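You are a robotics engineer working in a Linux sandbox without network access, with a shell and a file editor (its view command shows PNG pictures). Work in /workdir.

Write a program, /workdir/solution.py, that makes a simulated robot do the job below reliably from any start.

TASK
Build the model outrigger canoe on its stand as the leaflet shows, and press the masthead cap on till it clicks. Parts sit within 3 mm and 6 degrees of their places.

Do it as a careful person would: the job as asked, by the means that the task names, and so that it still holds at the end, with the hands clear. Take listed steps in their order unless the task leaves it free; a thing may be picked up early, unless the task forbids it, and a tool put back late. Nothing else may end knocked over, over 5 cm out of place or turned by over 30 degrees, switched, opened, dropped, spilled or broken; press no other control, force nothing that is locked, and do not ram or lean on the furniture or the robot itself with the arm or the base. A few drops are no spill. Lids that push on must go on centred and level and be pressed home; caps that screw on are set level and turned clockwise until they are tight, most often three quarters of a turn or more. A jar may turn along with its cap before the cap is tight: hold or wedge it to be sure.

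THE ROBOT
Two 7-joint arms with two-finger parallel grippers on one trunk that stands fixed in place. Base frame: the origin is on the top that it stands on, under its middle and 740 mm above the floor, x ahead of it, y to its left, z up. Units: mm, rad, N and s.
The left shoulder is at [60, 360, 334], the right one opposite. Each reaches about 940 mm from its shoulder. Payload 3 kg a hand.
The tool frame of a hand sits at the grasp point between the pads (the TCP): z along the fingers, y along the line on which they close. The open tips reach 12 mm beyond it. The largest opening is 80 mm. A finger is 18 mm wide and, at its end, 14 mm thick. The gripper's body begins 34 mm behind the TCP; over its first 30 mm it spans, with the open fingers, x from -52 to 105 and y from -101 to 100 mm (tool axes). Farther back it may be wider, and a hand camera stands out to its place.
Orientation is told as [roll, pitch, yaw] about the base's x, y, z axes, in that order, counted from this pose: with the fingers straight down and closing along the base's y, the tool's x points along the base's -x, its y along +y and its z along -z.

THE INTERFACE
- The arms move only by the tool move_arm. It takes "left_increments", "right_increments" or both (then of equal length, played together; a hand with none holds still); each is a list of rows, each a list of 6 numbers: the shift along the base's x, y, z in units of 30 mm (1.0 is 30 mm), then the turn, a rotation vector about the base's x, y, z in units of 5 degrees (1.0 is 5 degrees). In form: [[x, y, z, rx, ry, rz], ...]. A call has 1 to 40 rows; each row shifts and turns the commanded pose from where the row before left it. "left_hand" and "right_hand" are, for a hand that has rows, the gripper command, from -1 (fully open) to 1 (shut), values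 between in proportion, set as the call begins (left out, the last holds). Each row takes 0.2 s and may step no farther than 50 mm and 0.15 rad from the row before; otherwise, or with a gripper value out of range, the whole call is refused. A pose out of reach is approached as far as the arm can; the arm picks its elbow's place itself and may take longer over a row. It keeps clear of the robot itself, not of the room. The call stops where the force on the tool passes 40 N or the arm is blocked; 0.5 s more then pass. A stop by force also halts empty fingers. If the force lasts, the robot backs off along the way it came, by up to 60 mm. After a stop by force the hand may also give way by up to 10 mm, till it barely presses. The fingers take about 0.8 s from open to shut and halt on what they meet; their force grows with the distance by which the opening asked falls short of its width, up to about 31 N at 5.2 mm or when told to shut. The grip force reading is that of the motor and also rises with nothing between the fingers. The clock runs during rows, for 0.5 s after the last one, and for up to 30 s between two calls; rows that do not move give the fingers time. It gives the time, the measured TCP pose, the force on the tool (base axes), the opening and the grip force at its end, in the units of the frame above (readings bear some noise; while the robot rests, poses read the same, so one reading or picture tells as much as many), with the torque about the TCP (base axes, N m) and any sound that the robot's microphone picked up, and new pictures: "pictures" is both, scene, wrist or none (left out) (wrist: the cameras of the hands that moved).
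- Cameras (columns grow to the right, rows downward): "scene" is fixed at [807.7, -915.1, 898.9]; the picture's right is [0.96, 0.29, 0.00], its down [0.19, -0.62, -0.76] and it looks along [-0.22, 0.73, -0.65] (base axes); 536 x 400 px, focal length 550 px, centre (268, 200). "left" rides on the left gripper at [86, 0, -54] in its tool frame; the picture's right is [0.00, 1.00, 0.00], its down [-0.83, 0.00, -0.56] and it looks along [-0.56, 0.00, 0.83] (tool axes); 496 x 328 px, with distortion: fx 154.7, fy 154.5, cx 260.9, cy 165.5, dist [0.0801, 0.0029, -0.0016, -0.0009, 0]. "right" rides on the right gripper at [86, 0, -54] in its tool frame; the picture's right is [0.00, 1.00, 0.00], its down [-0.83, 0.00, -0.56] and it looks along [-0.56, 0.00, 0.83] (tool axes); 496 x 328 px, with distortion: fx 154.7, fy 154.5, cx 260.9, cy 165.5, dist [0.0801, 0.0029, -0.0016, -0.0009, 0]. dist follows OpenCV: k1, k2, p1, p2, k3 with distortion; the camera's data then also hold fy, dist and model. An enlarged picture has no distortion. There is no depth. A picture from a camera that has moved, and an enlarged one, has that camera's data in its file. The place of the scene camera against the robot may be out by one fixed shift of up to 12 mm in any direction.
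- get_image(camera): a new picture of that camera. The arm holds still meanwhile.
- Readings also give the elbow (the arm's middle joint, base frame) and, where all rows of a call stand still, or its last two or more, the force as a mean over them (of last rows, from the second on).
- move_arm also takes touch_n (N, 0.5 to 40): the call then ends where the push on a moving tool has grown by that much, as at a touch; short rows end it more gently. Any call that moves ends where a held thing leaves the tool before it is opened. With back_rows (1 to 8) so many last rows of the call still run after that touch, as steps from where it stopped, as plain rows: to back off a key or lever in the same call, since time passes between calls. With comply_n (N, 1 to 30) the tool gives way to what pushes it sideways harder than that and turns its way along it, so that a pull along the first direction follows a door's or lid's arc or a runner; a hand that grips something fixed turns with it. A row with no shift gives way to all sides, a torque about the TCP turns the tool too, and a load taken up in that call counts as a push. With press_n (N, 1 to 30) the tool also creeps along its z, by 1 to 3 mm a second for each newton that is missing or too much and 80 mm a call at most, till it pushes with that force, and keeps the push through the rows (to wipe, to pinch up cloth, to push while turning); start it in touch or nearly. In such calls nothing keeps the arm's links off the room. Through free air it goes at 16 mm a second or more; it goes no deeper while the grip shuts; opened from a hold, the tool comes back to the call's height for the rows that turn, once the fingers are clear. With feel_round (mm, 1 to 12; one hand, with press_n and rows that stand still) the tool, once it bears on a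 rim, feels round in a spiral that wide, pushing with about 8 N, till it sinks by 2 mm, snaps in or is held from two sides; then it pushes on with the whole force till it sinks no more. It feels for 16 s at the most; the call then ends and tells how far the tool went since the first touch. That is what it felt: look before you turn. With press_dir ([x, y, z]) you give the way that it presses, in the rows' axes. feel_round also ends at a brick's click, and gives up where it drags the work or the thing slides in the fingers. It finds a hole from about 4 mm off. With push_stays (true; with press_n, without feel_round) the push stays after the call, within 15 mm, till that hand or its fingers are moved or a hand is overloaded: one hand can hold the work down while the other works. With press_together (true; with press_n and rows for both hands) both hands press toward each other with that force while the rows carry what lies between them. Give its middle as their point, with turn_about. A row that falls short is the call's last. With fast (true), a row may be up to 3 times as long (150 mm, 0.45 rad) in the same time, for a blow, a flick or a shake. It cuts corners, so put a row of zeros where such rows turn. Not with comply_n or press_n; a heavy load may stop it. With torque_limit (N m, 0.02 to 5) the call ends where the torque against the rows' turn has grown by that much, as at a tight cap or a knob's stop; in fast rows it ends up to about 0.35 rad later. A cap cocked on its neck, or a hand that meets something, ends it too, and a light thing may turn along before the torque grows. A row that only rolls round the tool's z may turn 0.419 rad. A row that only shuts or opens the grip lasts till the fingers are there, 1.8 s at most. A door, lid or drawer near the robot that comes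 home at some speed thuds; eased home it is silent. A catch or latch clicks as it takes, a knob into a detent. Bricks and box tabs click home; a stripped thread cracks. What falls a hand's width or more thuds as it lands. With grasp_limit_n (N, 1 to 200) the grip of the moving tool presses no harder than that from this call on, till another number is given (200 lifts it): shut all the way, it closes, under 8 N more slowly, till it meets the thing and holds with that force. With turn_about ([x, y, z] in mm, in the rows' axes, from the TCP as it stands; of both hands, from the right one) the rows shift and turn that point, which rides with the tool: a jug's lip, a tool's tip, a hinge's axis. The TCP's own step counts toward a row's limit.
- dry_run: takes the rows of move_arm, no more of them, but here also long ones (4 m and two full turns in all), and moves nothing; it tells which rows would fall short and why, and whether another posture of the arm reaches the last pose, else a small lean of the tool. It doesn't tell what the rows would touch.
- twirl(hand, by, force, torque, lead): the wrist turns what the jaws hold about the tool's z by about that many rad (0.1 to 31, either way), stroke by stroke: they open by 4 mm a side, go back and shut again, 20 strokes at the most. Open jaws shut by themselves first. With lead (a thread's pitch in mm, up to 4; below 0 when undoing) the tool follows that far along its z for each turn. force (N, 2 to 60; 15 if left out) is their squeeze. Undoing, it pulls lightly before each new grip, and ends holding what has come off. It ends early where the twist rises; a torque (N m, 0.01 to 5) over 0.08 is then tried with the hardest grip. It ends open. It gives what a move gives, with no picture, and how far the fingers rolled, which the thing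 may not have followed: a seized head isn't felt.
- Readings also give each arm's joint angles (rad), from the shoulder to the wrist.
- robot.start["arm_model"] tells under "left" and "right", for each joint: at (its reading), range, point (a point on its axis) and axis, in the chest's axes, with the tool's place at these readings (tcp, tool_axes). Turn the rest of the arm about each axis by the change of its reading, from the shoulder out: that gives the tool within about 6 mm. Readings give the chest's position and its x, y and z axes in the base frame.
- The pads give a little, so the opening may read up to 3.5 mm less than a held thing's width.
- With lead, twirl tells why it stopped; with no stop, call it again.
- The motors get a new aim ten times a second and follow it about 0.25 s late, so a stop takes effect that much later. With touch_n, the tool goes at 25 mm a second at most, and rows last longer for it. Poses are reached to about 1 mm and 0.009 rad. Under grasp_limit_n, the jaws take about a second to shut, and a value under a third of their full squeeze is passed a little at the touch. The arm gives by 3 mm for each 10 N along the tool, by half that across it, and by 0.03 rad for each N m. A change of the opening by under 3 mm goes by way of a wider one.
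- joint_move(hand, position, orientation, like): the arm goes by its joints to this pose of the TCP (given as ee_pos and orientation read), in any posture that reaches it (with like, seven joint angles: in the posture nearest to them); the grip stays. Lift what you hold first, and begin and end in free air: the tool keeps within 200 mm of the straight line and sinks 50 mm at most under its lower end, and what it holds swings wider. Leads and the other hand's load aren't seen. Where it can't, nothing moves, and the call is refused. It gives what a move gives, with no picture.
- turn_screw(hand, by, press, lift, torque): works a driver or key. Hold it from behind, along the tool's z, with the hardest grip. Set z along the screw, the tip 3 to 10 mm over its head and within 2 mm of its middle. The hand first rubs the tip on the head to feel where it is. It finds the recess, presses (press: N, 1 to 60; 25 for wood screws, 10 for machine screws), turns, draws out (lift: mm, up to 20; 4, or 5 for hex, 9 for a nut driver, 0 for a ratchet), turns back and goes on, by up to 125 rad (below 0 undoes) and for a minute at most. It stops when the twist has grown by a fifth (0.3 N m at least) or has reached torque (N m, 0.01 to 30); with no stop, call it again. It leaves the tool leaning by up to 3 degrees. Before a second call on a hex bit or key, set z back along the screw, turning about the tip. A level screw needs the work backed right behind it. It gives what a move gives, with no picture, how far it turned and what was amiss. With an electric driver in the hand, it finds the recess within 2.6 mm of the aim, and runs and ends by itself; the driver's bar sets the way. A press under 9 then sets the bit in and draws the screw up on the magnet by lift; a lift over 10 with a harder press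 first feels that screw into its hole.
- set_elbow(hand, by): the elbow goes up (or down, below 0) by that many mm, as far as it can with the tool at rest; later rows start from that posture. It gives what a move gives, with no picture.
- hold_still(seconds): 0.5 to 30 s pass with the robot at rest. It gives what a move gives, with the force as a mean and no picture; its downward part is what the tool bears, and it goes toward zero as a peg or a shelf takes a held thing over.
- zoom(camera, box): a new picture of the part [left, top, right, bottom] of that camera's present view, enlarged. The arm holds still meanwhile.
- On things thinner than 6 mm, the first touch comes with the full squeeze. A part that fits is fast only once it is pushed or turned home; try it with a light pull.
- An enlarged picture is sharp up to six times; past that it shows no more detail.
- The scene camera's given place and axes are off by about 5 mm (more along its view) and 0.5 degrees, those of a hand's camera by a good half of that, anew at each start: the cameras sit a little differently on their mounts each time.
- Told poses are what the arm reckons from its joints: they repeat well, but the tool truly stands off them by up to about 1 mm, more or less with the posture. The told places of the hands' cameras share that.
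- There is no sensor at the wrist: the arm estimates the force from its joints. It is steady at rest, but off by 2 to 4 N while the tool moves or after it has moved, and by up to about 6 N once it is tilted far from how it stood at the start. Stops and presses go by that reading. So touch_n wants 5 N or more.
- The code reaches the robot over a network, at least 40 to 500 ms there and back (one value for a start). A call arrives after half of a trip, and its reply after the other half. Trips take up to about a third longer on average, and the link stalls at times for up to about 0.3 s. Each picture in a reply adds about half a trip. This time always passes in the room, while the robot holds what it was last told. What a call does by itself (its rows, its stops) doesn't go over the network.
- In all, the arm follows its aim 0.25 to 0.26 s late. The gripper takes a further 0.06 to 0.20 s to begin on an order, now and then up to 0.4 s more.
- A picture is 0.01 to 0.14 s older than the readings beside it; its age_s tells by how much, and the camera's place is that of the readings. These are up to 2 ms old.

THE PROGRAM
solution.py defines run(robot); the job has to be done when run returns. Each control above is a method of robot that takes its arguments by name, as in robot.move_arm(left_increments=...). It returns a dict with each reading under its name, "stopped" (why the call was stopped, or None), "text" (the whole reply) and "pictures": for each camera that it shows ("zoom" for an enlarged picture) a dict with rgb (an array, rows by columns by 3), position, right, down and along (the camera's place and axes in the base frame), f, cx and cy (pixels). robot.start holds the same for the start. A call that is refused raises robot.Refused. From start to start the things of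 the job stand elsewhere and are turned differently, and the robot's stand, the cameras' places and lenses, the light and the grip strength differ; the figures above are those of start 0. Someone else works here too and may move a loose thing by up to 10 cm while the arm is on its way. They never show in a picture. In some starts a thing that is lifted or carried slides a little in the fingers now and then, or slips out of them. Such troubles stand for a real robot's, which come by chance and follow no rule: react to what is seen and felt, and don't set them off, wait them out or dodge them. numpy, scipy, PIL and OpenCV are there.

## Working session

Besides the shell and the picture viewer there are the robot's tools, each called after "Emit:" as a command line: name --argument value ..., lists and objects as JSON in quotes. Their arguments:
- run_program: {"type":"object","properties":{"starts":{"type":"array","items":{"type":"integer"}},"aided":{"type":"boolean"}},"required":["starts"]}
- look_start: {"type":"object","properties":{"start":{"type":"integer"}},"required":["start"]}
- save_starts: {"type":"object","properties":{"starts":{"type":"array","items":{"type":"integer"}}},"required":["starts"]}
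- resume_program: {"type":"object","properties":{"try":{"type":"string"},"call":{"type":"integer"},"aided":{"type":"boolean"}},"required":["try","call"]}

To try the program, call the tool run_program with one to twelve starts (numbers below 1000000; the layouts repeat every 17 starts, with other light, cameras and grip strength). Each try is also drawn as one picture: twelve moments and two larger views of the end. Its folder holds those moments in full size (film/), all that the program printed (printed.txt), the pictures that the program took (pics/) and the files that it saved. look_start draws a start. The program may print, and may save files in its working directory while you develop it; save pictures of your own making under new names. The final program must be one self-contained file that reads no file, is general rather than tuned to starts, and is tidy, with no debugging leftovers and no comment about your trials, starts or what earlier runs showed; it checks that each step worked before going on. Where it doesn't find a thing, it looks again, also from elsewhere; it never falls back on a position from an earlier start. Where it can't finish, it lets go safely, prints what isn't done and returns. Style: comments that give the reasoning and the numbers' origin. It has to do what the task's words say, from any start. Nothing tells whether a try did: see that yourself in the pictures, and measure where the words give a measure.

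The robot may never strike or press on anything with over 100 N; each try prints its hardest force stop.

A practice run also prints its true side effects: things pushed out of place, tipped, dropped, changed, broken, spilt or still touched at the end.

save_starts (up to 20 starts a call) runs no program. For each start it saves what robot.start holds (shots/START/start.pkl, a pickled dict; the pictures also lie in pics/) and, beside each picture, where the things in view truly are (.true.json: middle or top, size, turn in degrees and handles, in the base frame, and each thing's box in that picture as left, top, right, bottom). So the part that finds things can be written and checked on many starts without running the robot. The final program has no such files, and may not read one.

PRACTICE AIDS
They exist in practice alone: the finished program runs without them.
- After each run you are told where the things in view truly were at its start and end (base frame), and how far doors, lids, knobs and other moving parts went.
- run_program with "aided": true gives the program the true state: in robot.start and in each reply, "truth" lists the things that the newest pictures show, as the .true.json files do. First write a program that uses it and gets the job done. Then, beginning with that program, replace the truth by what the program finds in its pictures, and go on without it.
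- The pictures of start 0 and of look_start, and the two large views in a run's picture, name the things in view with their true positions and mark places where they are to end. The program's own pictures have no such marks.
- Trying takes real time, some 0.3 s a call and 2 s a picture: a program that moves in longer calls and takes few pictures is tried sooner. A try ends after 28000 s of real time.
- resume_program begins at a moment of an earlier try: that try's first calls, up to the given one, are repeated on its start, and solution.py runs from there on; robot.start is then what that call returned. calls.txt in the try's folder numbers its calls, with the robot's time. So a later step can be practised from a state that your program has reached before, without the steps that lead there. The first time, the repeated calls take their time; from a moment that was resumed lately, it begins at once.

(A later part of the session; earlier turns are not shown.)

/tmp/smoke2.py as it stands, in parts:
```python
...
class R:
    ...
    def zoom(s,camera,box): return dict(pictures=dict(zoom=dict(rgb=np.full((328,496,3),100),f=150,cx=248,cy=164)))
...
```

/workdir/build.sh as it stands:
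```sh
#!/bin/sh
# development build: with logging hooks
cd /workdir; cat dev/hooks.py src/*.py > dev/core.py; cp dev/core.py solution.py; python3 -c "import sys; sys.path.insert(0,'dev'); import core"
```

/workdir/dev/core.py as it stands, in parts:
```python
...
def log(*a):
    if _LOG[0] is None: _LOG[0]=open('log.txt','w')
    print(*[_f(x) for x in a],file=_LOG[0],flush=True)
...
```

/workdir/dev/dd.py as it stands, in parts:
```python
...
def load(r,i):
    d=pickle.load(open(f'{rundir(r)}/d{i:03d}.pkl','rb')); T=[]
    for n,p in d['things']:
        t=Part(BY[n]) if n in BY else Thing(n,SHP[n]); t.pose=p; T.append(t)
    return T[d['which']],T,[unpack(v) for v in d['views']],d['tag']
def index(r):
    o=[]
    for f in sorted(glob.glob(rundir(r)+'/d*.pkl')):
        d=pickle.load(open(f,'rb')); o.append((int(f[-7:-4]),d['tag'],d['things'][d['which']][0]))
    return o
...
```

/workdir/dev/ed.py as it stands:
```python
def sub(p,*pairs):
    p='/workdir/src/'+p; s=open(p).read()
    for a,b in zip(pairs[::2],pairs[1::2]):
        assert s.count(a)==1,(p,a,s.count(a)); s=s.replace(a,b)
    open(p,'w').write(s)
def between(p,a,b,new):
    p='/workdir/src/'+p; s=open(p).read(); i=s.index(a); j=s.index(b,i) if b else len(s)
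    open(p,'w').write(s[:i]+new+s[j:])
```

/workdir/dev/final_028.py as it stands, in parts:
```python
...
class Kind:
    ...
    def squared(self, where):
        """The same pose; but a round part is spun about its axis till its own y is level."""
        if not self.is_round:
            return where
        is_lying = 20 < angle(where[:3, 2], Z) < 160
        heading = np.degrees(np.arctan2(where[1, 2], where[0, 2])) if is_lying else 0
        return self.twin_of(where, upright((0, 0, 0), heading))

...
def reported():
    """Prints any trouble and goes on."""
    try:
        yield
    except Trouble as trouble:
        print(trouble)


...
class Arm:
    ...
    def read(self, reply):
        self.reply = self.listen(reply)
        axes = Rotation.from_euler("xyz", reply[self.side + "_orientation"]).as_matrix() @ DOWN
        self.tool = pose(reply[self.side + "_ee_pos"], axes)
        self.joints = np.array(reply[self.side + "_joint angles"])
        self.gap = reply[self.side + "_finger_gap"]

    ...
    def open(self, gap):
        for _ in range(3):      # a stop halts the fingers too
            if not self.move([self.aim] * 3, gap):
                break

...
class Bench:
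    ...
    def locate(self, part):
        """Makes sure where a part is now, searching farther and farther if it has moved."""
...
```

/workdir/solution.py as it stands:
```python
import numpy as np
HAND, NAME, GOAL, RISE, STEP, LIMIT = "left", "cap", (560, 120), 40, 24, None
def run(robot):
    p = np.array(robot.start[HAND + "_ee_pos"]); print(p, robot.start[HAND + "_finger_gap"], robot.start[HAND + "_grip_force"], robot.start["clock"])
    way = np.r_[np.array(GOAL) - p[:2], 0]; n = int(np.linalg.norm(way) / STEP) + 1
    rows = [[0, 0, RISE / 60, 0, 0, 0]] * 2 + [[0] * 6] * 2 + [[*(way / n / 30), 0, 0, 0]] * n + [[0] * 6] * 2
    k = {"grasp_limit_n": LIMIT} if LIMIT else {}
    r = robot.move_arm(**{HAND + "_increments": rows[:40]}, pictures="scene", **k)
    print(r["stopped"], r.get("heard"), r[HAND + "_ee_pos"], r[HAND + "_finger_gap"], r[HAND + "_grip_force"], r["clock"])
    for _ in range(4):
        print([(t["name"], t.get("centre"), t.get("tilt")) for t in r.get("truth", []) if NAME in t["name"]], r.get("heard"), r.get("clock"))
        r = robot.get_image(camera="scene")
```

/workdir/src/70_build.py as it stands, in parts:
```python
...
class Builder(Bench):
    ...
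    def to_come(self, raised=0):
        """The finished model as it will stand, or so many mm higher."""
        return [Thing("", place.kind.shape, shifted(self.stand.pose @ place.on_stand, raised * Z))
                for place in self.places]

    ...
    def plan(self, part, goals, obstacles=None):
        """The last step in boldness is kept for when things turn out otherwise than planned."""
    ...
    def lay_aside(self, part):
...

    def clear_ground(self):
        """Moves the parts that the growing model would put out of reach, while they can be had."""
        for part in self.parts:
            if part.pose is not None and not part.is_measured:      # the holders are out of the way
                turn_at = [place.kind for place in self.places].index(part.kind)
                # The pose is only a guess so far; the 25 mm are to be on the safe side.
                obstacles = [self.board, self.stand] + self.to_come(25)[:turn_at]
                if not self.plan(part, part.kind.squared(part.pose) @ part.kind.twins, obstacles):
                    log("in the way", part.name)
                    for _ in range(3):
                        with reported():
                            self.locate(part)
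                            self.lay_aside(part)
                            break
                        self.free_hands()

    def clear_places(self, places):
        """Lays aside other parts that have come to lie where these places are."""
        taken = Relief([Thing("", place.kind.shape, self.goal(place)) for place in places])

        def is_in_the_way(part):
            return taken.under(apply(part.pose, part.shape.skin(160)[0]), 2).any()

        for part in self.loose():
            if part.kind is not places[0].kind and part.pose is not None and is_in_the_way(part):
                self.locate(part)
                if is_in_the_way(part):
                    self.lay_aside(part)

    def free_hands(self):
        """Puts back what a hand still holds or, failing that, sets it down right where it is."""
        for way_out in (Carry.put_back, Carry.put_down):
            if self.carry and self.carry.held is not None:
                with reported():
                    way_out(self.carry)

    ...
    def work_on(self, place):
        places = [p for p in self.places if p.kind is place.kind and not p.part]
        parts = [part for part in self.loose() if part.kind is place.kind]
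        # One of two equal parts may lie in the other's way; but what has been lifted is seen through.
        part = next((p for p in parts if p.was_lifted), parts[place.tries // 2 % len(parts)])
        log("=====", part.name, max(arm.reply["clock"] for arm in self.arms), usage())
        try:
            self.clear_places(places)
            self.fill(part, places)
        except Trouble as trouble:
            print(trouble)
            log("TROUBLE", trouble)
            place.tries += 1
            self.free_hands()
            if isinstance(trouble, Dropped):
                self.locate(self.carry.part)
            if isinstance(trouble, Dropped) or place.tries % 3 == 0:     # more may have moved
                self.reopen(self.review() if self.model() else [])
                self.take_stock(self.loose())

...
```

```bash
cd /workdir; cp dev/final_028.py solution.py; cp -r src /tmp/src_028; python3 - <<'E'
exec(open('dev/ed.py').read())
between('70_build.py','    def clear_ground(self):','    def clear_places(self','''    def gets_shut_in(self, part):
        """Whether the model, built up to the part's turn, would leave the hand no room to take it."""
        turn_at = [place.kind for place in self.places].index(part.kind)
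        # The pose may be only a guess; the 25 mm are to be on the safe side.
        obstacles = [self.board, self.stand] + self.to_come(25)[:turn_at]
        return not self.plan(part, part.kind.squared(part.pose) @ part.kind.twins, obstacles)

    def clear_ground(self):
        """Moves the parts that the growing model would put out of reach, while they can be had."""
        for part in self.parts:
            # Those that are measured by now lie in their holders, which are out of the way.
            if part.pose is not None and not part.is_measured and self.gets_shut_in(part):
                log("in the way", part.name)
                for _ in range(3):
                    with reported():
                        self.locate(part)
                        if self.gets_shut_in(part):     # a close look may show that there is no need
                            self.lay_aside(part)
                        break
                    self.free_hands()

''')
sub('70_build.py','''            place.tries += 1
''','''            place.tries += 1 if part.pose is not None else 3    # a search looks from all round
''')
E
./build.sh; for n in 7 10; do timeout 400 python3 /tmp/smoke.py $n 2>&1 | tail -4 & done; wait; python3 dev/final.py; diff solution.py dev/final_028.py
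```

```text
[] 435.7999999999838

[] 474.5999999999816

undefined set()
never read set() set()
long [] 2467 lines
2374,2380d2373
<     def gets_shut_in(self, part):
<         """Whether the model, built up to the part's turn, would leave the hand no room to take it."""
<         turn_at = [place.kind for place in self.places].index(part.kind)
<         # The pose may be only a guess; the 25 mm are to be on the safe side.
<         obstacles = [self.board, self.stand] + self.to_come(25)[:turn_at]
<         return not self.plan(part, part.kind.squared(part.pose) @ part.kind.twins, obstacles)
< 
2384,2389c2377,2384
<             # Those that are measured by now lie in their holders, which are out of the way.
<             if part.pose is not None and not part.is_measured and self.gets_shut_in(part):
<                 for _ in range(3):
<                     with reported():
<                         self.locate(part)
<                         if self.gets_shut_in(part):     # a close look may show that there is no need
---
>             if part.pose is not None and not part.is_measured:      # the holders are out of the way
>                 turn_at = [place.kind for place in self.places].index(part.kind)
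>                 # The pose is only a guess so far; the 25 mm are to be on the safe side.
>                 obstacles = [self.board, self.stand] + self.to_come(25)[:turn_at]
>                 if not self.plan(part, part.kind.squared(part.pose) @ part.kind.twins, obstacles):
>                     for _ in range(3):
>                         with reported():
>                             self.locate(part)
2391,2392c2386,2387
<                         break
<                     self.free_hands()
---
>                             break
>                         self.free_hands()
2430c2425
<             place.tries += 1 if part.pose is not None else 3    # a search looks from all round
---
>             place.tries += 1
```

```bash
cd /workdir; cp solution.py dev/final_031.py; for f in runs/*/printed.txt; do c=$(grep -c "^the.*nowhere" $f); [ $c -gt 0 ] && echo $f $c $(grep -c "is built" $f); done; python3 - <<'E'
import random
random.seed(31)
L=[10,15,7]+random.sample([k for k in range(17) if k not in (10,15,7)],9); random.shuffle(L)
print([17*random.randrange(1000,58000)+k for k in L],L)
E
```

```text
runs/020_start10/printed.txt 3 0
runs/021_start10/printed.txt 6 0
runs/021_start3/printed.txt 1 0
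runs/021_start9/printed.txt 7 0
runs/029_start272010/printed.txt 14 0
runs/029_start425015/printed.txt 11 0
[245312, 677757, 120745, 148618, 39686, 875132, 465934, 397510, 238146, 246424, 385006, 453662] [2, 1, 11, 4, 8, 6, 15, 16, 10, 9, 7, 0]
```

Emit:
run_program --starts '[245312,677757,120745,148618,39686,875132,465934,397510,238146,246424,385006,453662]'

```text
start 245312: the program ran to its end; ended at 1870 s after 947 calls; force stops 0; side effects: none; picture: runs/031_start245312/film.png
truly, at the start (base frame, mm): canoe hull middle [435.0, -197.0, 42.0], turned 90.0 degrees; outrigger float middle [647.0, 308.0, 10.0], turned -138.0 degrees; cross boom middle [625.0, -395.0, 24.0], turned 180.0 degrees; outrigger float middle [620.0, 140.0, 41.0], turned 180.0 degrees; cross boom middle [625.0, -445.0, 24.0], turned 180.0 degrees; mast block middle [533.0, -525.0, 9.0], turned -4.0 degrees; stern seat middle [367.0, -490.0, 11.0], turned 113.0 degrees; canoe rudder middle [425.0, -415.0, 51.0], turned 90.0 degrees; canoe tiller middle [685.0, -300.0, 26.0], turned 90.0 degrees; canoe mast middle [625.0, 192.0, 93.0], turned 90.0 degrees; lateen sail middle [437.0, 105.0, 112.0], turned 90.0 degrees; masthead cap middle [542.0, 216.0, 21.0], turned 34.0 degrees; canoe leaflet middle [270.0, -173.0, 133.0], turned 91.0 degrees; canoe work board middle [555.0, -140.0, 66.0], turned 90.0 degrees; model stand middle [610.0, -140.0, 33.0], turned 90.0 degrees
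truly, at the end (base frame, mm): canoe hull middle [610.0, -138.0, 54.0], turned 90.0 degrees; outrigger float middle [530.0, -140.0, 53.0], turned 90.0 degrees; cross boom middle [610.0, -200.0, 73.0], turned -180.0 degrees; outrigger float middle [690.0, -140.0, 53.0], turned 90.0 degrees; cross boom middle [611.0, -80.0, 73.0], turned -180.0 degrees; mast block middle [611.0, -133.0, 77.0], turned -90.0 degrees; stern seat middle [610.0, -240.0, 73.0], turned 90.0 degrees; canoe rudder middle [610.0, -309.0, 71.0], turned 90.0 degrees; canoe tiller middle [610.0, -275.0, 94.0], turned 90.0 degrees; canoe mast middle [608.0, -137.0, 149.0], turned 89.0 degrees; lateen sail middle [603.0, -140.0, 202.0], turned 91.0 degrees; masthead cap middle [605.0, -141.0, 228.0], turned 33.0 degrees; canoe leaflet middle [270.0, -173.0, 133.0], turned 91.0 degrees
truly, parts that move: yellow box inner wall turns from 90 (shut) to 0 (open) degrees: 0 at the start, 0 to 0 on the way, 0 at the end
the float has slid so far that the hand would not fit
the float has slid so far that the hand would not fit
no grip on the float suited its place, so it was laid down anew
no grip on the float suited its place, so it was laid down anew
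no grip on the seat suited its place, so it was laid down anew
The canoe is built and its cap has clicked.

start 677757: the program ran to its end; ended at 1220 s after 721 calls; force stops 0; side effects: none; picture: runs/031_start677757/film.png
truly, at the start (base frame, mm): canoe hull middle [435.0, -97.0, 42.0], turned 90.0 degrees; outrigger float middle [620.0, 185.0, 41.0], turned 180.0 degrees; cross boom middle [625.0, -295.0, 24.0], turned 180.0 degrees; outrigger float middle [612.0, 336.0, 29.0], turned -4.0 degrees; cross boom middle [625.0, -345.0, 24.0], turned 180.0 degrees; mast block middle [450.0, -385.0, 21.0], turned -147.0 degrees; stern seat middle [370.0, -352.0, 12.0], turned 113.0 degrees; canoe rudder middle [425.0, -315.0, 51.0], turned 90.0 degrees; canoe tiller middle [685.0, -199.0, 26.0], turned 90.0 degrees; canoe mast middle [625.0, 292.0, 93.0], turned 90.0 degrees; lateen sail middle [437.0, 205.0, 112.0], turned 90.0 degrees; masthead cap middle [538.0, 236.0, 21.0], turned 125.0 degrees; model stand middle [610.0, -40.0, 33.0], turned 90.0 degrees; canoe work board middle [555.0, -40.0, 66.0], turned 90.0 degrees
truly, at the end (base frame, mm): canoe hull middle [610.0, -37.0, 54.0], turned 90.0 degrees; outrigger float middle [690.0, -40.0, 53.0], turned -90.0 degrees; cross boom middle [610.0, -100.0, 73.0], turned 180.0 degrees; outrigger float middle [530.0, -40.0, 53.0], turned 90.0 degrees; cross boom middle [610.0, 20.0, 73.0], turned 180.0 degrees; mast block middle [611.0, -33.0, 77.0], turned -90.0 degrees; stern seat middle [610.0, -139.0, 73.0], turned 90.0 degrees; canoe rudder middle [610.0, -208.0, 71.0], turned 90.0 degrees; canoe tiller middle [610.0, -175.0, 94.0], turned 90.0 degrees; canoe mast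 middle [608.0, -36.0, 149.0], turned 91.0 degrees; lateen sail middle [603.0, -39.0, 202.0], turned 92.0 degrees; masthead cap middle [605.0, -40.0, 228.0], turned 124.0 degrees
The canoe is built and its cap has clicked.

start 120745: the program ran to its end; ended at 1189 s after 719 calls; force stops 0; side effects: none; picture: runs/031_start120745/film.png
truly, at the start (base frame, mm): canoe hull middle [385.0, -47.0, 42.0], turned 90.0 degrees; outrigger float middle [570.0, 235.0, 41.0], turned 180.0 degrees; cross boom middle [575.0, -245.0, 24.0], turned 180.0 degrees; outrigger float middle [570.0, 290.0, 41.0], turned 180.0 degrees; cross boom middle [575.0, -295.0, 24.0], turned 180.0 degrees; mast block middle [523.0, -391.0, 9.0], turned -173.0 degrees; stern seat middle [437.0, -323.0, 17.0], turned -120.0 degrees; canoe rudder middle [375.0, -265.0, 51.0], turned 90.0 degrees; canoe tiller middle [635.0, -150.0, 26.0], turned 90.0 degrees; canoe mast middle [575.0, 342.0, 93.0], turned 90.0 degrees; lateen sail middle [387.0, 255.0, 112.0], turned 90.0 degrees; masthead cap middle [691.0, 304.0, 9.0], turned 34.0 degrees; model stand middle [560.0, 10.0, 33.0], turned 90.0 degrees; canoe work board middle [505.0, 10.0, 66.0], turned 90.0 degrees; canoe leaflet middle [221.0, -13.0, 133.0], turned 90.0 degrees
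truly, at the end (base frame, mm): canoe hull middle [560.0, 13.0, 54.0], turned 90.0 degrees; outrigger float middle [640.0, 10.0, 53.0], turned -90.0 degrees; cross boom middle [560.0, -50.0, 73.0], turned -180.0 degrees; outrigger float middle [480.0, 10.0, 53.0], turned -90.0 degrees; cross boom middle [560.0, 70.0, 73.0], turned -180.0 degrees; mast block middle [560.0, 18.0, 77.0], turned -90.0 degrees; stern seat middle [560.0, -89.0, 73.0], turned -90.0 degrees; canoe rudder middle [560.0, -158.0, 71.0], turned 90.0 degrees; canoe tiller middle [560.0, -125.0, 94.0], turned 90.0 degrees; canoe mast middle [557.0, 14.0, 149.0], turned 89.0 degrees; lateen sail middle [552.0, 12.0, 202.0], turned 91.0 degrees; masthead cap middle [554.0, 11.0, 228.0], turned 46.0 degrees
The canoe is built and its cap has clicked.

start 148618: the program ran to its end; ended at 1406 s after 722 calls; force stops 0; side effects: none; picture: runs/031_start148618/film.png
truly, at the start (base frame, mm): canoe hull middle [349.0, -147.0, 42.0], turned -87.0 degrees; outrigger float middle [570.0, 135.0, 41.0], turned 180.0 degrees; cross boom middle [575.0, -345.0, 24.0], turned 180.0 degrees; outrigger float middle [570.0, 190.0, 41.0], turned 180.0 degrees; cross boom middle [575.0, -395.0, 24.0], turned 180.0 degrees; mast block middle [526.0, -469.0, 16.0], turned -145.0 degrees; stern seat middle [552.0, -291.0, 17.0], turned -55.0 degrees; canoe rudder middle [375.0, -365.0, 51.0], turned 90.0 degrees; canoe tiller middle [635.0, -250.0, 26.0], turned 90.0 degrees; canoe mast middle [575.0, 242.0, 93.0], turned 90.0 degrees; lateen sail middle [387.0, 155.0, 112.0], turned 90.0 degrees; masthead cap middle [434.0, -56.0, 21.0], turned 71.0 degrees; model stand middle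 [560.0, -90.0, 33.0], turned 90.0 degrees; canoe work board middle [505.0, -90.0, 66.0], turned 90.0 degrees; canoe leaflet middle [200.0, -90.0, 133.0], turned 90.0 degrees
truly, at the end (base frame, mm): canoe hull middle [560.0, -87.0, 54.0], turned 90.0 degrees; outrigger float middle [640.0, -90.0, 53.0], turned -90.0 degrees; cross boom middle [560.0, -150.0, 73.0], turned -180.0 degrees; outrigger float middle [480.0, -90.0, 53.0], turned -90.0 degrees; cross boom middle [560.0, -30.0, 73.0], turned -180.0 degrees; mast block middle [560.0, -82.0, 77.0], turned -90.0 degrees; stern seat middle [561.0, -189.0, 73.0], turned -90.0 degrees; canoe rudder middle [561.0, -258.0, 71.0], turned 90.0 degrees; canoe tiller middle [561.0, -225.0, 94.0], turned 90.0 degrees; canoe mast middle [558.0, -86.0, 149.0], turned 90.0 degrees; lateen sail middle [552.0, -88.0, 202.0], turned 90.0 degrees; masthead cap middle [554.0, -90.0, 228.0], turned -34.0 degrees
The canoe is built and its cap has clicked.

start 39686: the program ran to its end; ended at 3763 s after 1764 calls; force stops 4, the hardest at 44 N; side effects: none; picture: runs/031_start39686/film.png
truly, at the start (base frame, mm): canoe hull middle [385.0, -47.0, 42.0], turned 90.0 degrees; outrigger float middle [520.0, 423.0, 29.0], turned 26.0 degrees; cross boom middle [575.0, -245.0, 24.0], turned 180.0 degrees; outrigger float middle [570.0, 290.0, 41.0], turned 180.0 degrees; cross boom middle [575.0, -295.0, 24.0], turned 180.0 degrees; mast block middle [508.0, -363.0, 15.0], turned 0.0 degrees; stern seat middle [273.0, -267.0, 5.0], turned -49.0 degrees; canoe rudder middle [375.0, -265.0, 51.0], turned 90.0 degrees; canoe tiller middle [635.0, -149.0, 26.0], turned 90.0 degrees; canoe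 mast middle [575.0, 342.0, 93.0], turned 90.0 degrees; lateen sail middle [387.0, 255.0, 112.0], turned 90.0 degrees; masthead cap middle [435.0, 270.0, 21.0], turned -96.0 degrees; model stand middle [560.0, 10.0, 33.0], turned 90.0 degrees; canoe work board middle [505.0, 10.0, 66.0], turned 90.0 degrees
truly, at the end (base frame, mm): canoe hull middle [425.0, 49.0, 54.0], turned 111.0 degrees; outrigger float middle [352.0, 17.0, 53.0], turned 111.0 degrees; cross boom middle [448.0, -10.0, 73.0], turned -159.0 degrees; outrigger float middle [501.0, 74.0, 53.0], turned -69.0 degrees; cross boom middle [406.0, 102.0, 73.0], turned -159.0 degrees; mast block middle [423.0, 53.0, 77.0], turned -69.0 degrees; stern seat middle [461.0, -47.0, 73.0], turned 111.0 degrees; canoe rudder middle [485.0, -111.0, 71.0], turned 110.0 degrees; canoe tiller middle [474.0, -80.0, 94.0], turned 110.0 degrees; canoe mast middle [453.0, 407.0, 12.0], turned 126.0 degrees; lateen sail middle [177.0, 214.0, 112.0], turned 99.0 degrees; masthead cap middle [218.0, 244.0, 21.0], turned -75.0 degrees
the float does not sit squarely between the pads
the float is no longer where it was
the left arm did not arrive: short by 18 mm and 3 degrees
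the left arm did not arrive: short by 16 mm and 3 degrees
the hand has no room to grip the seat
no grip on the seat suited its place, so it was laid down anew
the left arm did not arrive: stopped in row 27 (left hand): the force on the tool passed its limit at 40 N (the readings are from after the stop); the commanded pose is now the measured one
the left arm did not arrive: stopped in row 21 (left hand): the force on the tool passed its limit at 44 N (the readings are from after the stop); the commanded pose is now the measured one
the mast is nowhere to be seen
the model is not where it was
the mast is no longer where it was
the mast is nowhere to be seen
the mast is nowhere to be seen
the left arm did not arrive: stopped in row 16 (left hand): the force on the tool passed its limit at 42 N (the readings are from after the stop); the commanded pose is now the measured one
the left arm did not arrive: stopped in row 24 (left hand): the force on the tool passed its limit at 44 N (the readings are from after the stop); the commanded pose is now the measured one
the left arm did not arrive: short by 43 mm and 0 degrees
the mast is nowhere to be seen
Not done, or not seen to be right: mast, sail, cap

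start 875132: the program ran to its end; ended at 1587 s after 895 calls; force stops 0; side effects: none; picture: runs/031_start875132/film.png
truly, at the start (base frame, mm): canoe hull middle [435.0, -147.0, 42.0], turned 90.0 degrees; outrigger float middle [620.0, 135.0, 41.0], turned 180.0 degrees; cross boom middle [625.0, -345.0, 24.0], turned 180.0 degrees; outrigger float middle [620.0, 190.0, 41.0], turned 180.0 degrees; cross boom middle [625.0, -395.0, 24.0], turned 180.0 degrees; mast block middle [398.0, -461.0, 18.0], turned -119.0 degrees; stern seat middle [336.0, -347.0, 5.0], turned 13.0 degrees; canoe rudder middle [425.0, -365.0, 51.0], turned 90.0 degrees; canoe tiller middle [685.0, -249.0, 26.0], turned 90.0 degrees; canoe mast middle [625.0, 242.0, 93.0], turned 90.0 degrees; lateen sail middle [437.0, 155.0, 112.0], turned 90.0 degrees; masthead cap middle [491.0, 108.0, 21.0], turned 123.0 degrees; model stand middle [610.0, -90.0, 33.0], turned 90.0 degrees; canoe work board middle [555.0, -90.0, 66.0], turned 90.0 degrees
truly, at the end (base frame, mm): canoe hull middle [611.0, -87.0, 54.0], turned 90.0 degrees; outrigger float middle [531.0, -90.0, 53.0], turned -90.0 degrees; cross boom middle [610.0, -150.0, 73.0], turned 180.0 degrees; outrigger float middle [691.0, -90.0, 53.0], turned 90.0 degrees; cross boom middle [611.0, -30.0, 73.0], turned -180.0 degrees; mast block middle [611.0, -82.0, 77.0], turned -90.0 degrees; stern seat middle [611.0, -188.0, 73.0], turned 90.0 degrees; canoe rudder middle [610.0, -258.0, 71.0], turned 90.0 degrees; canoe tiller middle [610.0, -224.0, 94.0], turned 90.0 degrees; canoe mast middle [608.0, -87.0, 149.0], turned 90.0 degrees; lateen sail middle [602.0, -90.0, 202.0], turned 91.0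 degrees; masthead cap middle [604.0, -91.0, 228.0], turned 93.0 degrees
the boom has slipped out of the fingers
the hand has no room to grip the seat
the rudder does not go into its place
The canoe is built and its cap has clicked.

start 465934: the program ran to its end; ended at 1239 s after 735 calls; force stops 0; side effects: none; picture: runs/031_start465934/film.png
truly, at the start (base frame, mm): canoe hull middle [435.0, -47.0, 42.0], turned 90.0 degrees; outrigger float middle [596.0, 420.0, 29.0], turned 154.0 degrees; cross boom middle [625.0, -245.0, 24.0], turned 180.0 degrees; outrigger float middle [620.0, 290.0, 41.0], turned 180.0 degrees; cross boom middle [625.0, -295.0, 24.0], turned 180.0 degrees; mast block middle [518.0, -357.0, 18.0], turned 164.0 degrees; stern seat middle [339.0, -312.0, 5.0], turned 94.0 degrees; canoe rudder middle [425.0, -265.0, 51.0], turned 90.0 degrees; canoe tiller middle [685.0, -149.0, 26.0], turned 90.0 degrees; canoe mast middle [625.0, 342.0, 93.0], turned 90.0 degrees; lateen sail middle [437.0, 255.0, 112.0], turned 90.0 degrees; masthead cap middle [579.0, 253.0, 21.0], turned -7.0 degrees; canoe work board middle [555.0, 10.0, 66.0], turned 90.0 degrees; model stand middle [610.0, 10.0, 33.0], turned 90.0 degrees; canoe leaflet middle [266.0, 4.0, 133.0], turned 91.0 degrees
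truly, at the end (base frame, mm): canoe hull middle [610.0, 13.0, 54.0], turned 90.0 degrees; outrigger float middle [690.0, 10.0, 53.0], turned 90.0 degrees; cross boom middle [610.0, -50.0, 73.0], turned 180.0 degrees; outrigger float middle [530.0, 10.0, 53.0], turned -90.0 degrees; cross boom middle [610.0, 70.0, 73.0], turned 180.0 degrees; mast block middle [610.0, 18.0, 77.0], turned 91.0 degrees; stern seat middle [611.0, -89.0, 73.0], turned 90.0 degrees; canoe rudder middle [611.0, -158.0, 71.0], turned 90.0 degrees; canoe tiller middle [611.0, -125.0, 94.0], turned 90.0 degrees; canoe mast middle [607.0, 13.0, 149.0], turned 90.0 degrees; lateen sail middle [602.0, 10.0, 202.0], turned 91.0 degrees; masthead cap middle [604.0, 8.0, 228.0], turned -52.0 degrees
truly, parts that move: yellow box left front ear turns from 90 (shut) to 0 (open) degrees: -0 at the start, -0 to -0 on the way, -0 at the end
The canoe is built and its cap has clicked.

start 397510: the program ran to its end; ended at 1211 s after 689 calls; force stops 0; side effects: none; picture: runs/031_start397510/film.png
truly, at the start (base frame, mm): canoe hull middle [422.0, -60.0, 42.0], turned -90.0 degrees; outrigger float middle [570.0, 235.0, 41.0], turned 180.0 degrees; cross boom middle [575.0, -245.0, 24.0], turned 180.0 degrees; outrigger float middle [570.0, 290.0, 41.0], turned 180.0 degrees; cross boom middle [575.0, -295.0, 24.0], turned 180.0 degrees; mast block middle [611.0, -374.0, 15.0], turned 32.0 degrees; stern seat middle [380.0, -331.0, 17.0], turned -25.0 degrees; canoe rudder middle [375.0, -265.0, 51.0], turned 90.0 degrees; canoe tiller middle [635.0, -149.0, 26.0], turned 90.0 degrees; canoe mast middle [575.0, 342.0, 93.0], turned 90.0 degrees; lateen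 sail middle [387.0, 255.0, 112.0], turned 90.0 degrees; masthead cap middle [423.0, 339.0, 21.0], turned -176.0 degrees; model stand middle [560.0, 10.0, 33.0], turned 90.0 degrees; canoe work board middle [505.0, 10.0, 66.0], turned 90.0 degrees; canoe leaflet middle [199.0, 60.0, 133.0], turned 93.0 degrees
truly, at the end (base frame, mm): canoe hull middle [560.0, 12.0, 54.0], turned 90.0 degrees; outrigger float middle [640.0, 10.0, 53.0], turned -90.0 degrees; cross boom middle [560.0, -50.0, 73.0], turned -180.0 degrees; outrigger float middle [480.0, 9.0, 53.0], turned -90.0 degrees; cross boom middle [560.0, 70.0, 73.0], turned -180.0 degrees; mast block middle [560.0, 17.0, 77.0], turned 90.0 degrees; stern seat middle [560.0, -89.0, 73.0], turned 90.0 degrees; canoe rudder middle [559.0, -159.0, 71.0], turned 90.0 degrees; canoe tiller middle [559.0, -125.0, 94.0], turned 90.0 degrees; canoe mast middle [557.0, 13.0, 149.0], turned 88.0 degrees; lateen sail middle [552.0, 10.0, 202.0], turned 92.0 degrees; masthead cap middle [554.0, 9.0, 228.0], turned -175.0 degrees
The canoe is built and its cap has clicked.

start 238146: the program ran to its end; ended at 1016 s after 684 calls; force stops 0; side effects: none; picture: runs/031_start238146/film.png
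truly, at the start (base frame, mm): canoe hull middle [435.0, -97.0, 42.0], turned 90.0 degrees; outrigger float middle [620.0, 185.0, 41.0], turned 180.0 degrees; cross boom middle [625.0, -295.0, 24.0], turned 180.0 degrees; outrigger float middle [620.0, 240.0, 41.0], turned 180.0 degrees; cross boom middle [625.0, -345.0, 24.0], turned 180.0 degrees; mast block middle [427.0, -395.0, 21.0], turned 104.0 degrees; stern seat middle [637.0, -244.0, 17.0], turned 39.0 degrees; canoe rudder middle [425.0, -315.0, 51.0], turned 90.0 degrees; canoe tiller middle [685.0, -199.0, 26.0], turned 90.0 degrees; canoe mast middle [625.0, 292.0, 93.0], turned 90.0 degrees; lateen sail middle [437.0, 205.0, 112.0], turned 90.0 degrees; masthead cap middle [697.0, 335.0, 9.0], turned -48.0 degrees; model stand middle [610.0, -40.0, 33.0], turned 90.0 degrees; canoe work board middle [555.0, -40.0, 66.0], turned 90.0 degrees
truly, at the end (base frame, mm): canoe hull middle [610.0, -37.0, 54.0], turned 90.0 degrees; outrigger float middle [690.0, -40.0, 53.0], turned -90.0 degrees; cross boom middle [610.0, -100.0, 73.0], turned -180.0 degrees; outrigger float middle [530.0, -40.0, 53.0], turned -90.0 degrees; cross boom middle [610.0, 19.0, 73.0], turned -180.0 degrees; mast block middle [610.0, -33.0, 77.0], turned 90.0 degrees; stern seat middle [610.0, -140.0, 73.0], turned 90.0 degrees; canoe rudder middle [610.0, -208.0, 71.0], turned 90.0 degrees; canoe tiller middle [610.0, -175.0, 94.0], turned 90.0 degrees; canoe mast middle [608.0, -36.0, 149.0], turned 89.0 degrees; lateen sail middle [602.0, -39.0, 202.0], turned 94.0 degrees; masthead cap middle [605.0, -40.0, 228.0], turned -63.0 degrees
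truly, parts that move: yellow box inner wall turns from 90 (shut) to 0 (open) degrees: 0 at the start, 0 to 0 on the way, 0 at the end
The canoe is built and its cap has clicked.

start 246424: the program ran to its end; ended at 1264 s after 698 calls; force stops 0; side effects: none; picture: runs/031_start246424/film.png
truly, at the start (base frame, mm): canoe hull middle [435.0, -147.0, 42.0], turned 90.0 degrees; outrigger float middle [620.0, 135.0, 41.0], turned 180.0 degrees; cross boom middle [625.0, -345.0, 24.0], turned 180.0 degrees; outrigger float middle [620.0, 190.0, 41.0], turned 180.0 degrees; cross boom middle [625.0, -395.0, 24.0], turned 180.0 degrees; mast block middle [690.0, -461.0, 18.0], turned -33.0 degrees; stern seat middle [463.0, -460.0, 12.0], turned -97.0 degrees; canoe rudder middle [425.0, -365.0, 51.0], turned 90.0 degrees; canoe tiller middle [685.0, -249.0, 26.0], turned 90.0 degrees; canoe mast middle [625.0, 242.0, 93.0], turned 90.0 degrees; lateen sail middle [437.0, 155.0, 112.0], turned 90.0 degrees; masthead cap middle [684.0, 259.0, 21.0], turned 89.0 degrees; canoe leaflet middle [262.0, -86.0, 133.0], turned 93.0 degrees; canoe work board middle [555.0, -90.0, 66.0], turned 90.0 degrees; model stand middle [610.0, -90.0, 33.0], turned 90.0 degrees
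truly, at the end (base frame, mm): canoe hull middle [610.0, -87.0, 54.0], turned 90.0 degrees; outrigger float middle [530.0, -90.0, 53.0], turned -90.0 degrees; cross boom middle [610.0, -150.0, 73.0], turned -180.0 degrees; outrigger float middle [690.0, -90.0, 53.0], turned 90.0 degrees; cross boom middle [611.0, -30.0, 73.0], turned -180.0 degrees; mast block middle [610.0, -83.0, 77.0], turned 90.0 degrees; stern seat middle [610.0, -190.0, 73.0], turned -90.0 degrees; canoe rudder middle [610.0, -258.0, 71.0], turned 90.0 degrees; canoe tiller middle [610.0, -225.0, 94.0], turned 90.0 degrees; canoe mast middle [608.0, -86.0, 149.0], turned 91.0 degrees; lateen sail middle [602.0, -89.0, 202.0], turned 91.0 degrees; masthead cap middle [604.0, -90.0, 228.0], turned 89.0 degrees
truly, parts that move: yellow box inner wall turns from 90 (shut) to 0 (open) degrees: 0 at the start, 0 to 0 on the way, 0 at the end
The canoe is built and its cap has clicked.

start 385006: the program ran to its end; ended at 1082 s after 718 calls; force stops 0; side effects: none; picture: runs/031_start385006/film.png
truly, at the start (base frame, mm): canoe hull middle [385.0, -47.0, 42.0], turned 90.0 degrees; outrigger float middle [570.0, 235.0, 41.0], turned 180.0 degrees; cross boom middle [575.0, -245.0, 24.0], turned 180.0 degrees; outrigger float middle [488.0, 355.0, 41.0], turned -108.0 degrees; cross boom middle [575.0, -295.0, 24.0], turned 180.0 degrees; mast block middle [615.0, -362.0, 17.0], turned -19.0 degrees; stern seat middle [364.0, -405.0, 5.0], turned 130.0 degrees; canoe rudder middle [375.0, -265.0, 51.0], turned 90.0 degrees; canoe tiller middle [635.0, -149.0, 26.0], turned 90.0 degrees; canoe mast middle [575.0, 342.0, 93.0], turned 90.0 degrees;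 lateen sail middle [387.0, 255.0, 112.0], turned 90.0 degrees; masthead cap middle [684.0, -48.0, 9.0], turned -129.0 degrees; model stand middle [560.0, 10.0, 33.0], turned 90.0 degrees; canoe work board middle [505.0, 10.0, 66.0], turned 90.0 degrees
truly, at the end (base frame, mm): canoe hull middle [560.0, 13.0, 54.0], turned 90.0 degrees; outrigger float middle [640.0, 10.0, 53.0], turned -90.0 degrees; cross boom middle [560.0, -50.0, 73.0], turned -180.0 degrees; outrigger float middle [480.0, 10.0, 53.0], turned -90.0 degrees; cross boom middle [561.0, 70.0, 73.0], turned -180.0 degrees; mast block middle [560.0, 18.0, 78.0], turned 90.0 degrees; stern seat middle [560.0, -90.0, 73.0], turned 90.0 degrees; canoe rudder middle [560.0, -158.0, 71.0], turned 90.0 degrees; canoe tiller middle [560.0, -125.0, 94.0], turned 90.0 degrees; canoe mast middle [558.0, 13.0, 149.0], turned 90.0 degrees; lateen sail middle [552.0, 10.0, 202.0], turned 93.0 degrees; masthead cap middle [555.0, 8.0, 228.0], turned -129.0 degrees
The canoe is built and its cap has clicked.

start 453662: the program ran to its end; ended at 1225 s after 765 calls; force stops 0; side effects: none; picture: runs/031_start453662/film.png
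truly, at the start (base frame, mm): canoe hull middle [335.0, -47.0, 42.0], turned 90.0 degrees; outrigger float middle [520.0, 235.0, 41.0], turned 180.0 degrees; cross boom middle [525.0, -245.0, 24.0], turned 180.0 degrees; outrigger float middle [524.0, 440.0, 29.0], turned -158.0 degrees; cross boom middle [525.0, -295.0, 24.0], turned 180.0 degrees; mast block middle [387.0, -318.0, 21.0], turned 15.0 degrees; stern seat middle [451.0, -339.0, 17.0], turned 151.0 degrees; canoe rudder middle [325.0, -265.0, 51.0], turned 90.0 degrees; canoe tiller middle [585.0, -149.0, 26.0], turned 90.0 degrees; canoe mast middle [525.0, 342.0, 93.0], turned 90.0 degrees; lateen sail middle [337.0, 255.0, 112.0], turned 90.0 degrees; masthead cap middle [403.0, 417.0, 8.0], turned -8.0 degrees; model stand middle [510.0, 10.0, 33.0], turned 90.0 degrees; canoe work board middle [455.0, 10.0, 66.0], turned 90.0 degrees
truly, at the end (base frame, mm): canoe hull middle [511.0, 13.0, 54.0], turned 90.0 degrees; outrigger float middle [590.0, 10.0, 53.0], turned -90.0 degrees; cross boom middle [511.0, -50.0, 73.0], turned -180.0 degrees; outrigger float middle [430.0, 10.0, 53.0], turned 90.0 degrees; cross boom middle [510.0, 70.0, 73.0], turned -180.0 degrees; mast block middle [511.0, 18.0, 77.0], turned 90.0 degrees; stern seat middle [511.0, -90.0, 73.0], turned 90.0 degrees; canoe rudder middle [510.0, -158.0, 71.0], turned 90.0 degrees; canoe tiller middle [511.0, -125.0, 94.0], turned 90.0 degrees; canoe mast middle [508.0, 14.0, 149.0], turned 85.0 degrees; lateen sail middle [502.0, 12.0, 202.0], turned 89.0 degrees; masthead cap middle [504.0, 10.0, 228.0], turned 87.0 degrees
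truly, parts that move: yellow box right front ear turns from 90 (shut) to 0 (open) degrees: -0 at the start, -0 to -0 on the way, -0 at the end; yellow box inner wall turns from 90 (shut) to 0 (open) degrees: 0 at the start, 0 to 0 on the way, 0 at the end; yellow box wall top turns from 90 (shut) to 0 (open) degrees: -0 at the start, -0 to -0 on the way, -0 at the end; yellow box front wall turns from 90 (shut) to 0 (open) degrees: -0 at the start, -0 to -0 on the way, -0 at the end
the cap has slipped out of the fingers
The canoe is built and its cap has clicked.
```

View /workdir/runs/031_start39686/film.png

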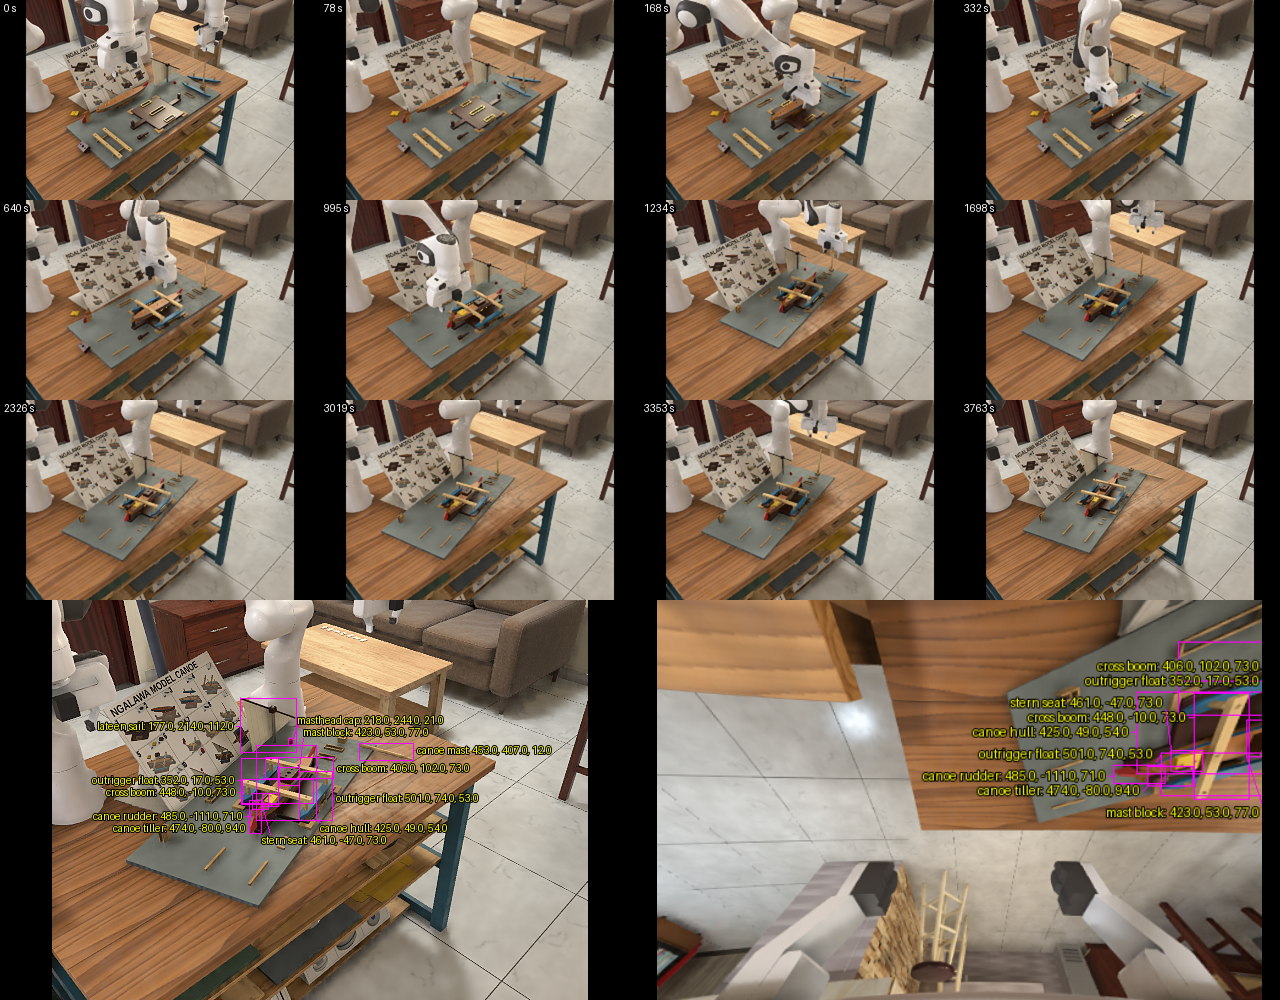

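```bash
cd /workdir; python3 - <<'E'
import glob,json
run='031_start39686'
num=lambda f:int(f.split('/')[-1].split('_')[0])
fs=sorted(glob.glob(f'/workdir/runs/{run}/pics/*zoom.png'),key=num)
zs=[l.split() for l in open(f'/workdir/runs/{run}/calls.txt') if 'zoom' in l]
last=None
for f,z in zip(fs,zs):
    if 180<float(z[1])<900:
        j=json.load(open(f[:-3]+'json')); p=[round(v) for v in j['position']]
        if p!=last: print(num(f),z[0],z[1],p,[round(v,1) for v in j['right']],[round(v,2) for v in j['along']])
        last=p
E
```

```text
149 127 190.5 [562, -56, 130] [-1.0, -0.0, 0.0] [-0.02, 0.44, -0.9]
157 134 199.7 [562, -84, 261] [-1.0, -0.0, -0.0] [-0.0, 0.56, -0.83]
160 137 204.9 [465, 12, 261] [-0.0, 1.0, 0.0] [0.56, 0.0, -0.83]
166 142 218.3 [443, 424, 202] [0.0, 1.0, 0.0] [0.56, -0.0, -0.83]
170 145 223.5 [523, 341, 201] [-1.0, 0.0, 0.0] [-0.0, 0.56, -0.83]
174 148 235.4 [569, 446, 104] [0.4, -0.9, -0.0] [-0.5, -0.24, -0.83]
182 156 245.2 [567, 446, 99] [0.4, -0.9, 0.0] [-0.5, -0.25, -0.83]
186 159 252.3 [482, 63, 208] [1.0, 0.0, -0.0] [0.0, -0.56, -0.83]
205 177 278.2 [595, 466, 202] [0.5, -0.9, -0.0] [-0.49, -0.28, -0.82]
209 180 283.5 [484, 498, 202] [0.9, 0.5, -0.0] [0.28, -0.49, -0.83]
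212 183 291.0 [570, 451, 104] [0.4, -0.9, 0.0] [-0.5, -0.26, -0.83]
221 191 300.7 [569, 447, 98] [0.4, -0.9, 0.0] [-0.5, -0.26, -0.83]
224 194 307.3 [484, 66, 227] [1.0, -0.0, 0.0] [0.01, -0.56, -0.83]
228 198 312.8 [511, 65, 137] [1.0, 0.0, 0.0] [0.01, -0.56, -0.83]
233 202 316.8 [456, 65, 136] [1.0, 0.0, 0.0] [0.01, -0.56, -0.83]
237 206 320.6 [483, 66, 120] [1.0, 0.0, 0.0] [0.01, -0.56, -0.83]
245 214 329.2 [481, 62, 99] [1.0, 0.0, 0.0] [0.01, -0.56, -0.83]
253 221 338.9 [484, 96, 225] [1.0, 0.0, 0.0] [0.01, -0.56, -0.83]
256 224 344.1 [566, 14, 225] [0.0, -1.0, 0.0] [-0.56, -0.0, -0.83]
260 227 350.2 [656, 294, 214] [0.0, -1.0, 0.0] [-0.56, -0.0, -0.83]
263 230 359.9 [573, 214, 214] [-1.0, 0.0, 0.0] [0.0, 0.56, -0.83]
266 233 367.0 [521, 294, 115] [-0.0, 1.0, 0.0] [0.56, 0.01, -0.83]
271 237 372.1 [492, 296, 213] [0.0, 1.0, 0.0] [0.56, 0.0, -0.83]
274 240 377.3 [575, 377, 213] [1.0, 0.0, 0.0] [0.0, -0.57, -0.82]
281 246 394.7 [514, -71, 234] [-0.9, 0.5, -0.0] [0.28, 0.49, -0.83]
284 249 399.9 [482, 59, 234] [0.5, 0.9, -0.0] [0.48, -0.28, -0.83]
288 253 409.5 [303, 430, 422] [0.0, 1.0, -0.0] [0.56, -0.0, -0.83]
293 258 411.0 [304, -431, 424] [-0.0, 1.0, -0.0] [0.56, 0.0, -0.83]
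300 264 419.1 [498, 293, 214] [0.0, 1.0, -0.0] [0.56, -0.0, -0.83]
303 267 424.3 [579, 373, 214] [1.0, 0.0, 0.0] [0.0, -0.56, -0.83]
306 270 429.0 [639, 377, 126] [1.0, -0.0, 0.0] [-0.0, -0.57, -0.82]
314 278 438.9 [640, 378, 119] [1.0, -0.0, 0.0] [-0.0, -0.58, -0.82]
319 282 445.2 [560, 71, 182] [0.0, 1.0, 0.0] [0.56, 0.0, -0.83]
323 286 449.2 [560, 99, 131] [0.0, 1.0, -0.0] [0.56, -0.0, -0.83]
327 290 453.1 [560, 43, 132] [0.0, 1.0, -0.0] [0.56, -0.0, -0.83]
330 293 455.6 [559, 71, 131] [0.0, 1.0, -0.0] [0.56, -0.0, -0.83]
338 301 463.4 [560, 71, 110] [-0.0, 1.0, 0.0] [0.56, 0.0, -0.83]
346 308 472.5 [564, 11, 227] [-0.0, 1.0, 0.0] [0.56, 0.0, -0.83]
349 311 477.8 [647, 92, 227] [1.0, 0.0, -0.0] [-0.0, -0.56, -0.83]
355 316 492.5 [493, -247, 198] [-0.0, 1.0, -0.0] [0.56, 0.0, -0.83]
358 319 497.8 [576, -327, 198] [-1.0, 0.0, -0.0] [0.0, 0.56, -0.83]
361 322 505.0 [514, -243, 118] [0.0, 1.0, -0.0] [0.57, -0.02, -0.82]
369 330 514.5 [513, -242, 110] [0.0, 1.0, -0.0] [0.57, -0.02, -0.82]
373 333 519.3 [503, -49, 162] [0.0, 1.0, -0.0] [0.57, -0.01, -0.82]
377 337 522.5 [504, -20, 161] [0.0, 1.0, -0.0] [0.57, -0.01, -0.82]
381 341 526.1 [502, -76, 161] [0.0, 1.0, -0.0] [0.57, -0.01, -0.82]
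384 344 528.4 [502, -48, 161] [0.0, 1.0, -0.0] [0.57, -0.01, -0.82]
392 352 538.1 [503, -48, 134] [0.0, 1.0, -0.0] [0.57, -0.01, -0.82]
400 359 547.1 [485, -50, 248] [-0.0, 1.0, -0.0] [0.56, -0.0, -0.83]
403 362 552.3 [568, -130, 247] [-1.0, 0.0, -0.0] [0.0, 0.56, -0.83]
406 365 558.5 [577, -376, 198] [-1.0, 0.0, -0.0] [0.0, 0.56, -0.83]
409 368 563.7 [494, -296, 197] [-0.0, 1.0, -0.0] [0.56, -0.0, -0.83]
412 371 567.9 [490, -292, 116] [0.0, 1.0, -0.0] [0.57, -0.02, -0.82]
421 379 577.4 [489, -290, 111] [0.0, 1.0, -0.0] [0.57, -0.05, -0.82]
424 382 583.4 [480, 72, 161] [0.0, 1.0, -0.0] [0.57, -0.01, -0.82]
428 386 586.7 [480, 100, 161] [0.0, 1.0, -0.0] [0.57, -0.01, -0.82]
431 389 589.5 [479, 44, 161] [0.0, 1.0, -0.0] [0.57, -0.01, -0.82]
434 392 591.8 [480, 72, 161] [0.0, 1.0, -0.0] [0.57, -0.01, -0.82]
442 400 602.4 [480, 73, 135] [0.0, 1.0, -0.0] [0.57, -0.01, -0.82]
451 408 622.3 [486, 72, 243] [-0.0, 1.0, -0.0] [0.56, 0.0, -0.83]
454 411 627.6 [566, 152, 244] [1.0, 0.0, 0.0] [0.0, -0.56, -0.83]
457 414 636.5 [566, 151, 292] [1.0, 0.0, 0.0] [0.0, -0.56, -0.83]
461 417 641.5 [553, 101, 244] [1.0, 0.0, 0.0] [0.0, -0.56, -0.83]
464 420 646.8 [471, 23, 243] [0.0, 1.0, -0.0] [0.56, -0.01, -0.83]
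467 423 657.2 [567, -48, 174] [-0.9, 0.5, -0.0] [0.28, 0.49, -0.83]
470 426 663.1 [568, 91, 175] [0.9, 0.5, -0.0] [0.28, -0.49, -0.83]
473 429 671.5 [510, 98, 187] [0.9, 0.5, -0.0] [0.28, -0.49, -0.83]
477 432 676.8 [479, -12, 187] [-0.5, 0.9, -0.0] [0.49, 0.28, -0.83]
481 436 685.7 [496, 32, 242] [-0.5, 0.9, -0.0] [0.49, 0.28, -0.83]
484 439 695.4 [603, 1, 243] [-0.9, -0.5, 0.0] [-0.28, 0.48, -0.83]
490 444 719.3 [349, -399, 328] [-0.9, -0.5, 0.0] [-0.28, 0.49, -0.83]
493 447 724.5 [403, -193, 328] [0.5, -0.9, 0.0] [-0.49, -0.28, -0.83]
497 451 739.0 [404, -191, 328] [0.5, -0.9, 0.0] [-0.49, -0.28, -0.83]
500 454 744.2 [350, -398, 328] [-0.9, -0.5, -0.0] [-0.28, 0.49, -0.83]
505 458 769.4 [273, -243, 134] [1.0, -0.0, 0.0] [-0.0, -0.06, -1.0]
513 466 779.3 [273, -227, 131] [1.0, -0.0, 0.0] [0.02, -0.07, -1.0]
516 469 785.8 [546, -272, 176] [0.7, 0.7, 0.0] [0.05, -0.04, -1.0]
529 482 802.4 [517, -266, 160] [0.5, 0.9, 0.0] [0.49, -0.28, -0.83]
533 485 807.7 [543, -356, 160] [-0.9, 0.5, 0.0] [0.28, 0.48, -0.83]
536 488 813.1 [489, -299, 110] [0.0, 1.0, 0.0] [0.57, 0.0, -0.82]
544 496 822.8 [489, -298, 104] [0.0, 1.0, -0.0] [0.57, -0.0, -0.82]
547 499 828.3 [563, -175, 159] [-1.0, 0.0, 0.0] [0.0, 0.57, -0.82]
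551 503 831.7 [537, -174, 159] [-1.0, 0.0, 0.0] [-0.0, 0.57, -0.82]
554 506 834.2 [592, -175, 159] [-1.0, 0.0, 0.0] [-0.0, 0.57, -0.82]
557 509 836.6 [564, -174, 159] [-1.0, 0.0, 0.0] [-0.0, 0.57, -0.82]
565 517 845.9 [564, -174, 136] [-1.0, 0.0, 0.0] [-0.01, 0.57, -0.82]
573 524 854.5 [564, -154, 215] [-1.0, -0.0, 0.0] [-0.0, 0.56, -0.83]
576 527 859.7 [497, -88, 215] [-0.0, 1.0, 0.0] [0.56, 0.0, -0.83]
579 530 866.3 [444, -360, 154] [-0.0, 1.0, 0.0] [0.56, 0.0, -0.83]
582 533 871.5 [512, -428, 154] [-1.0, -0.0, -0.0] [-0.0, 0.56, -0.83]
585 536 877.6 [506, -475, 73] [-1.0, 0.0, -0.0] [0.01, 0.79, -0.62]
593 544 887.3 [508, -467, 67] [-1.0, -0.0, 0.0] [-0.0, 0.8, -0.61]
597 548 894.7 [478, 20, 172] [0.0, 1.0, -0.0] [0.48, -0.01, -0.88]
603 553 899.0 [473, 48, 167] [0.0, 1.0, -0.0] [0.56, -0.01, -0.83]
```

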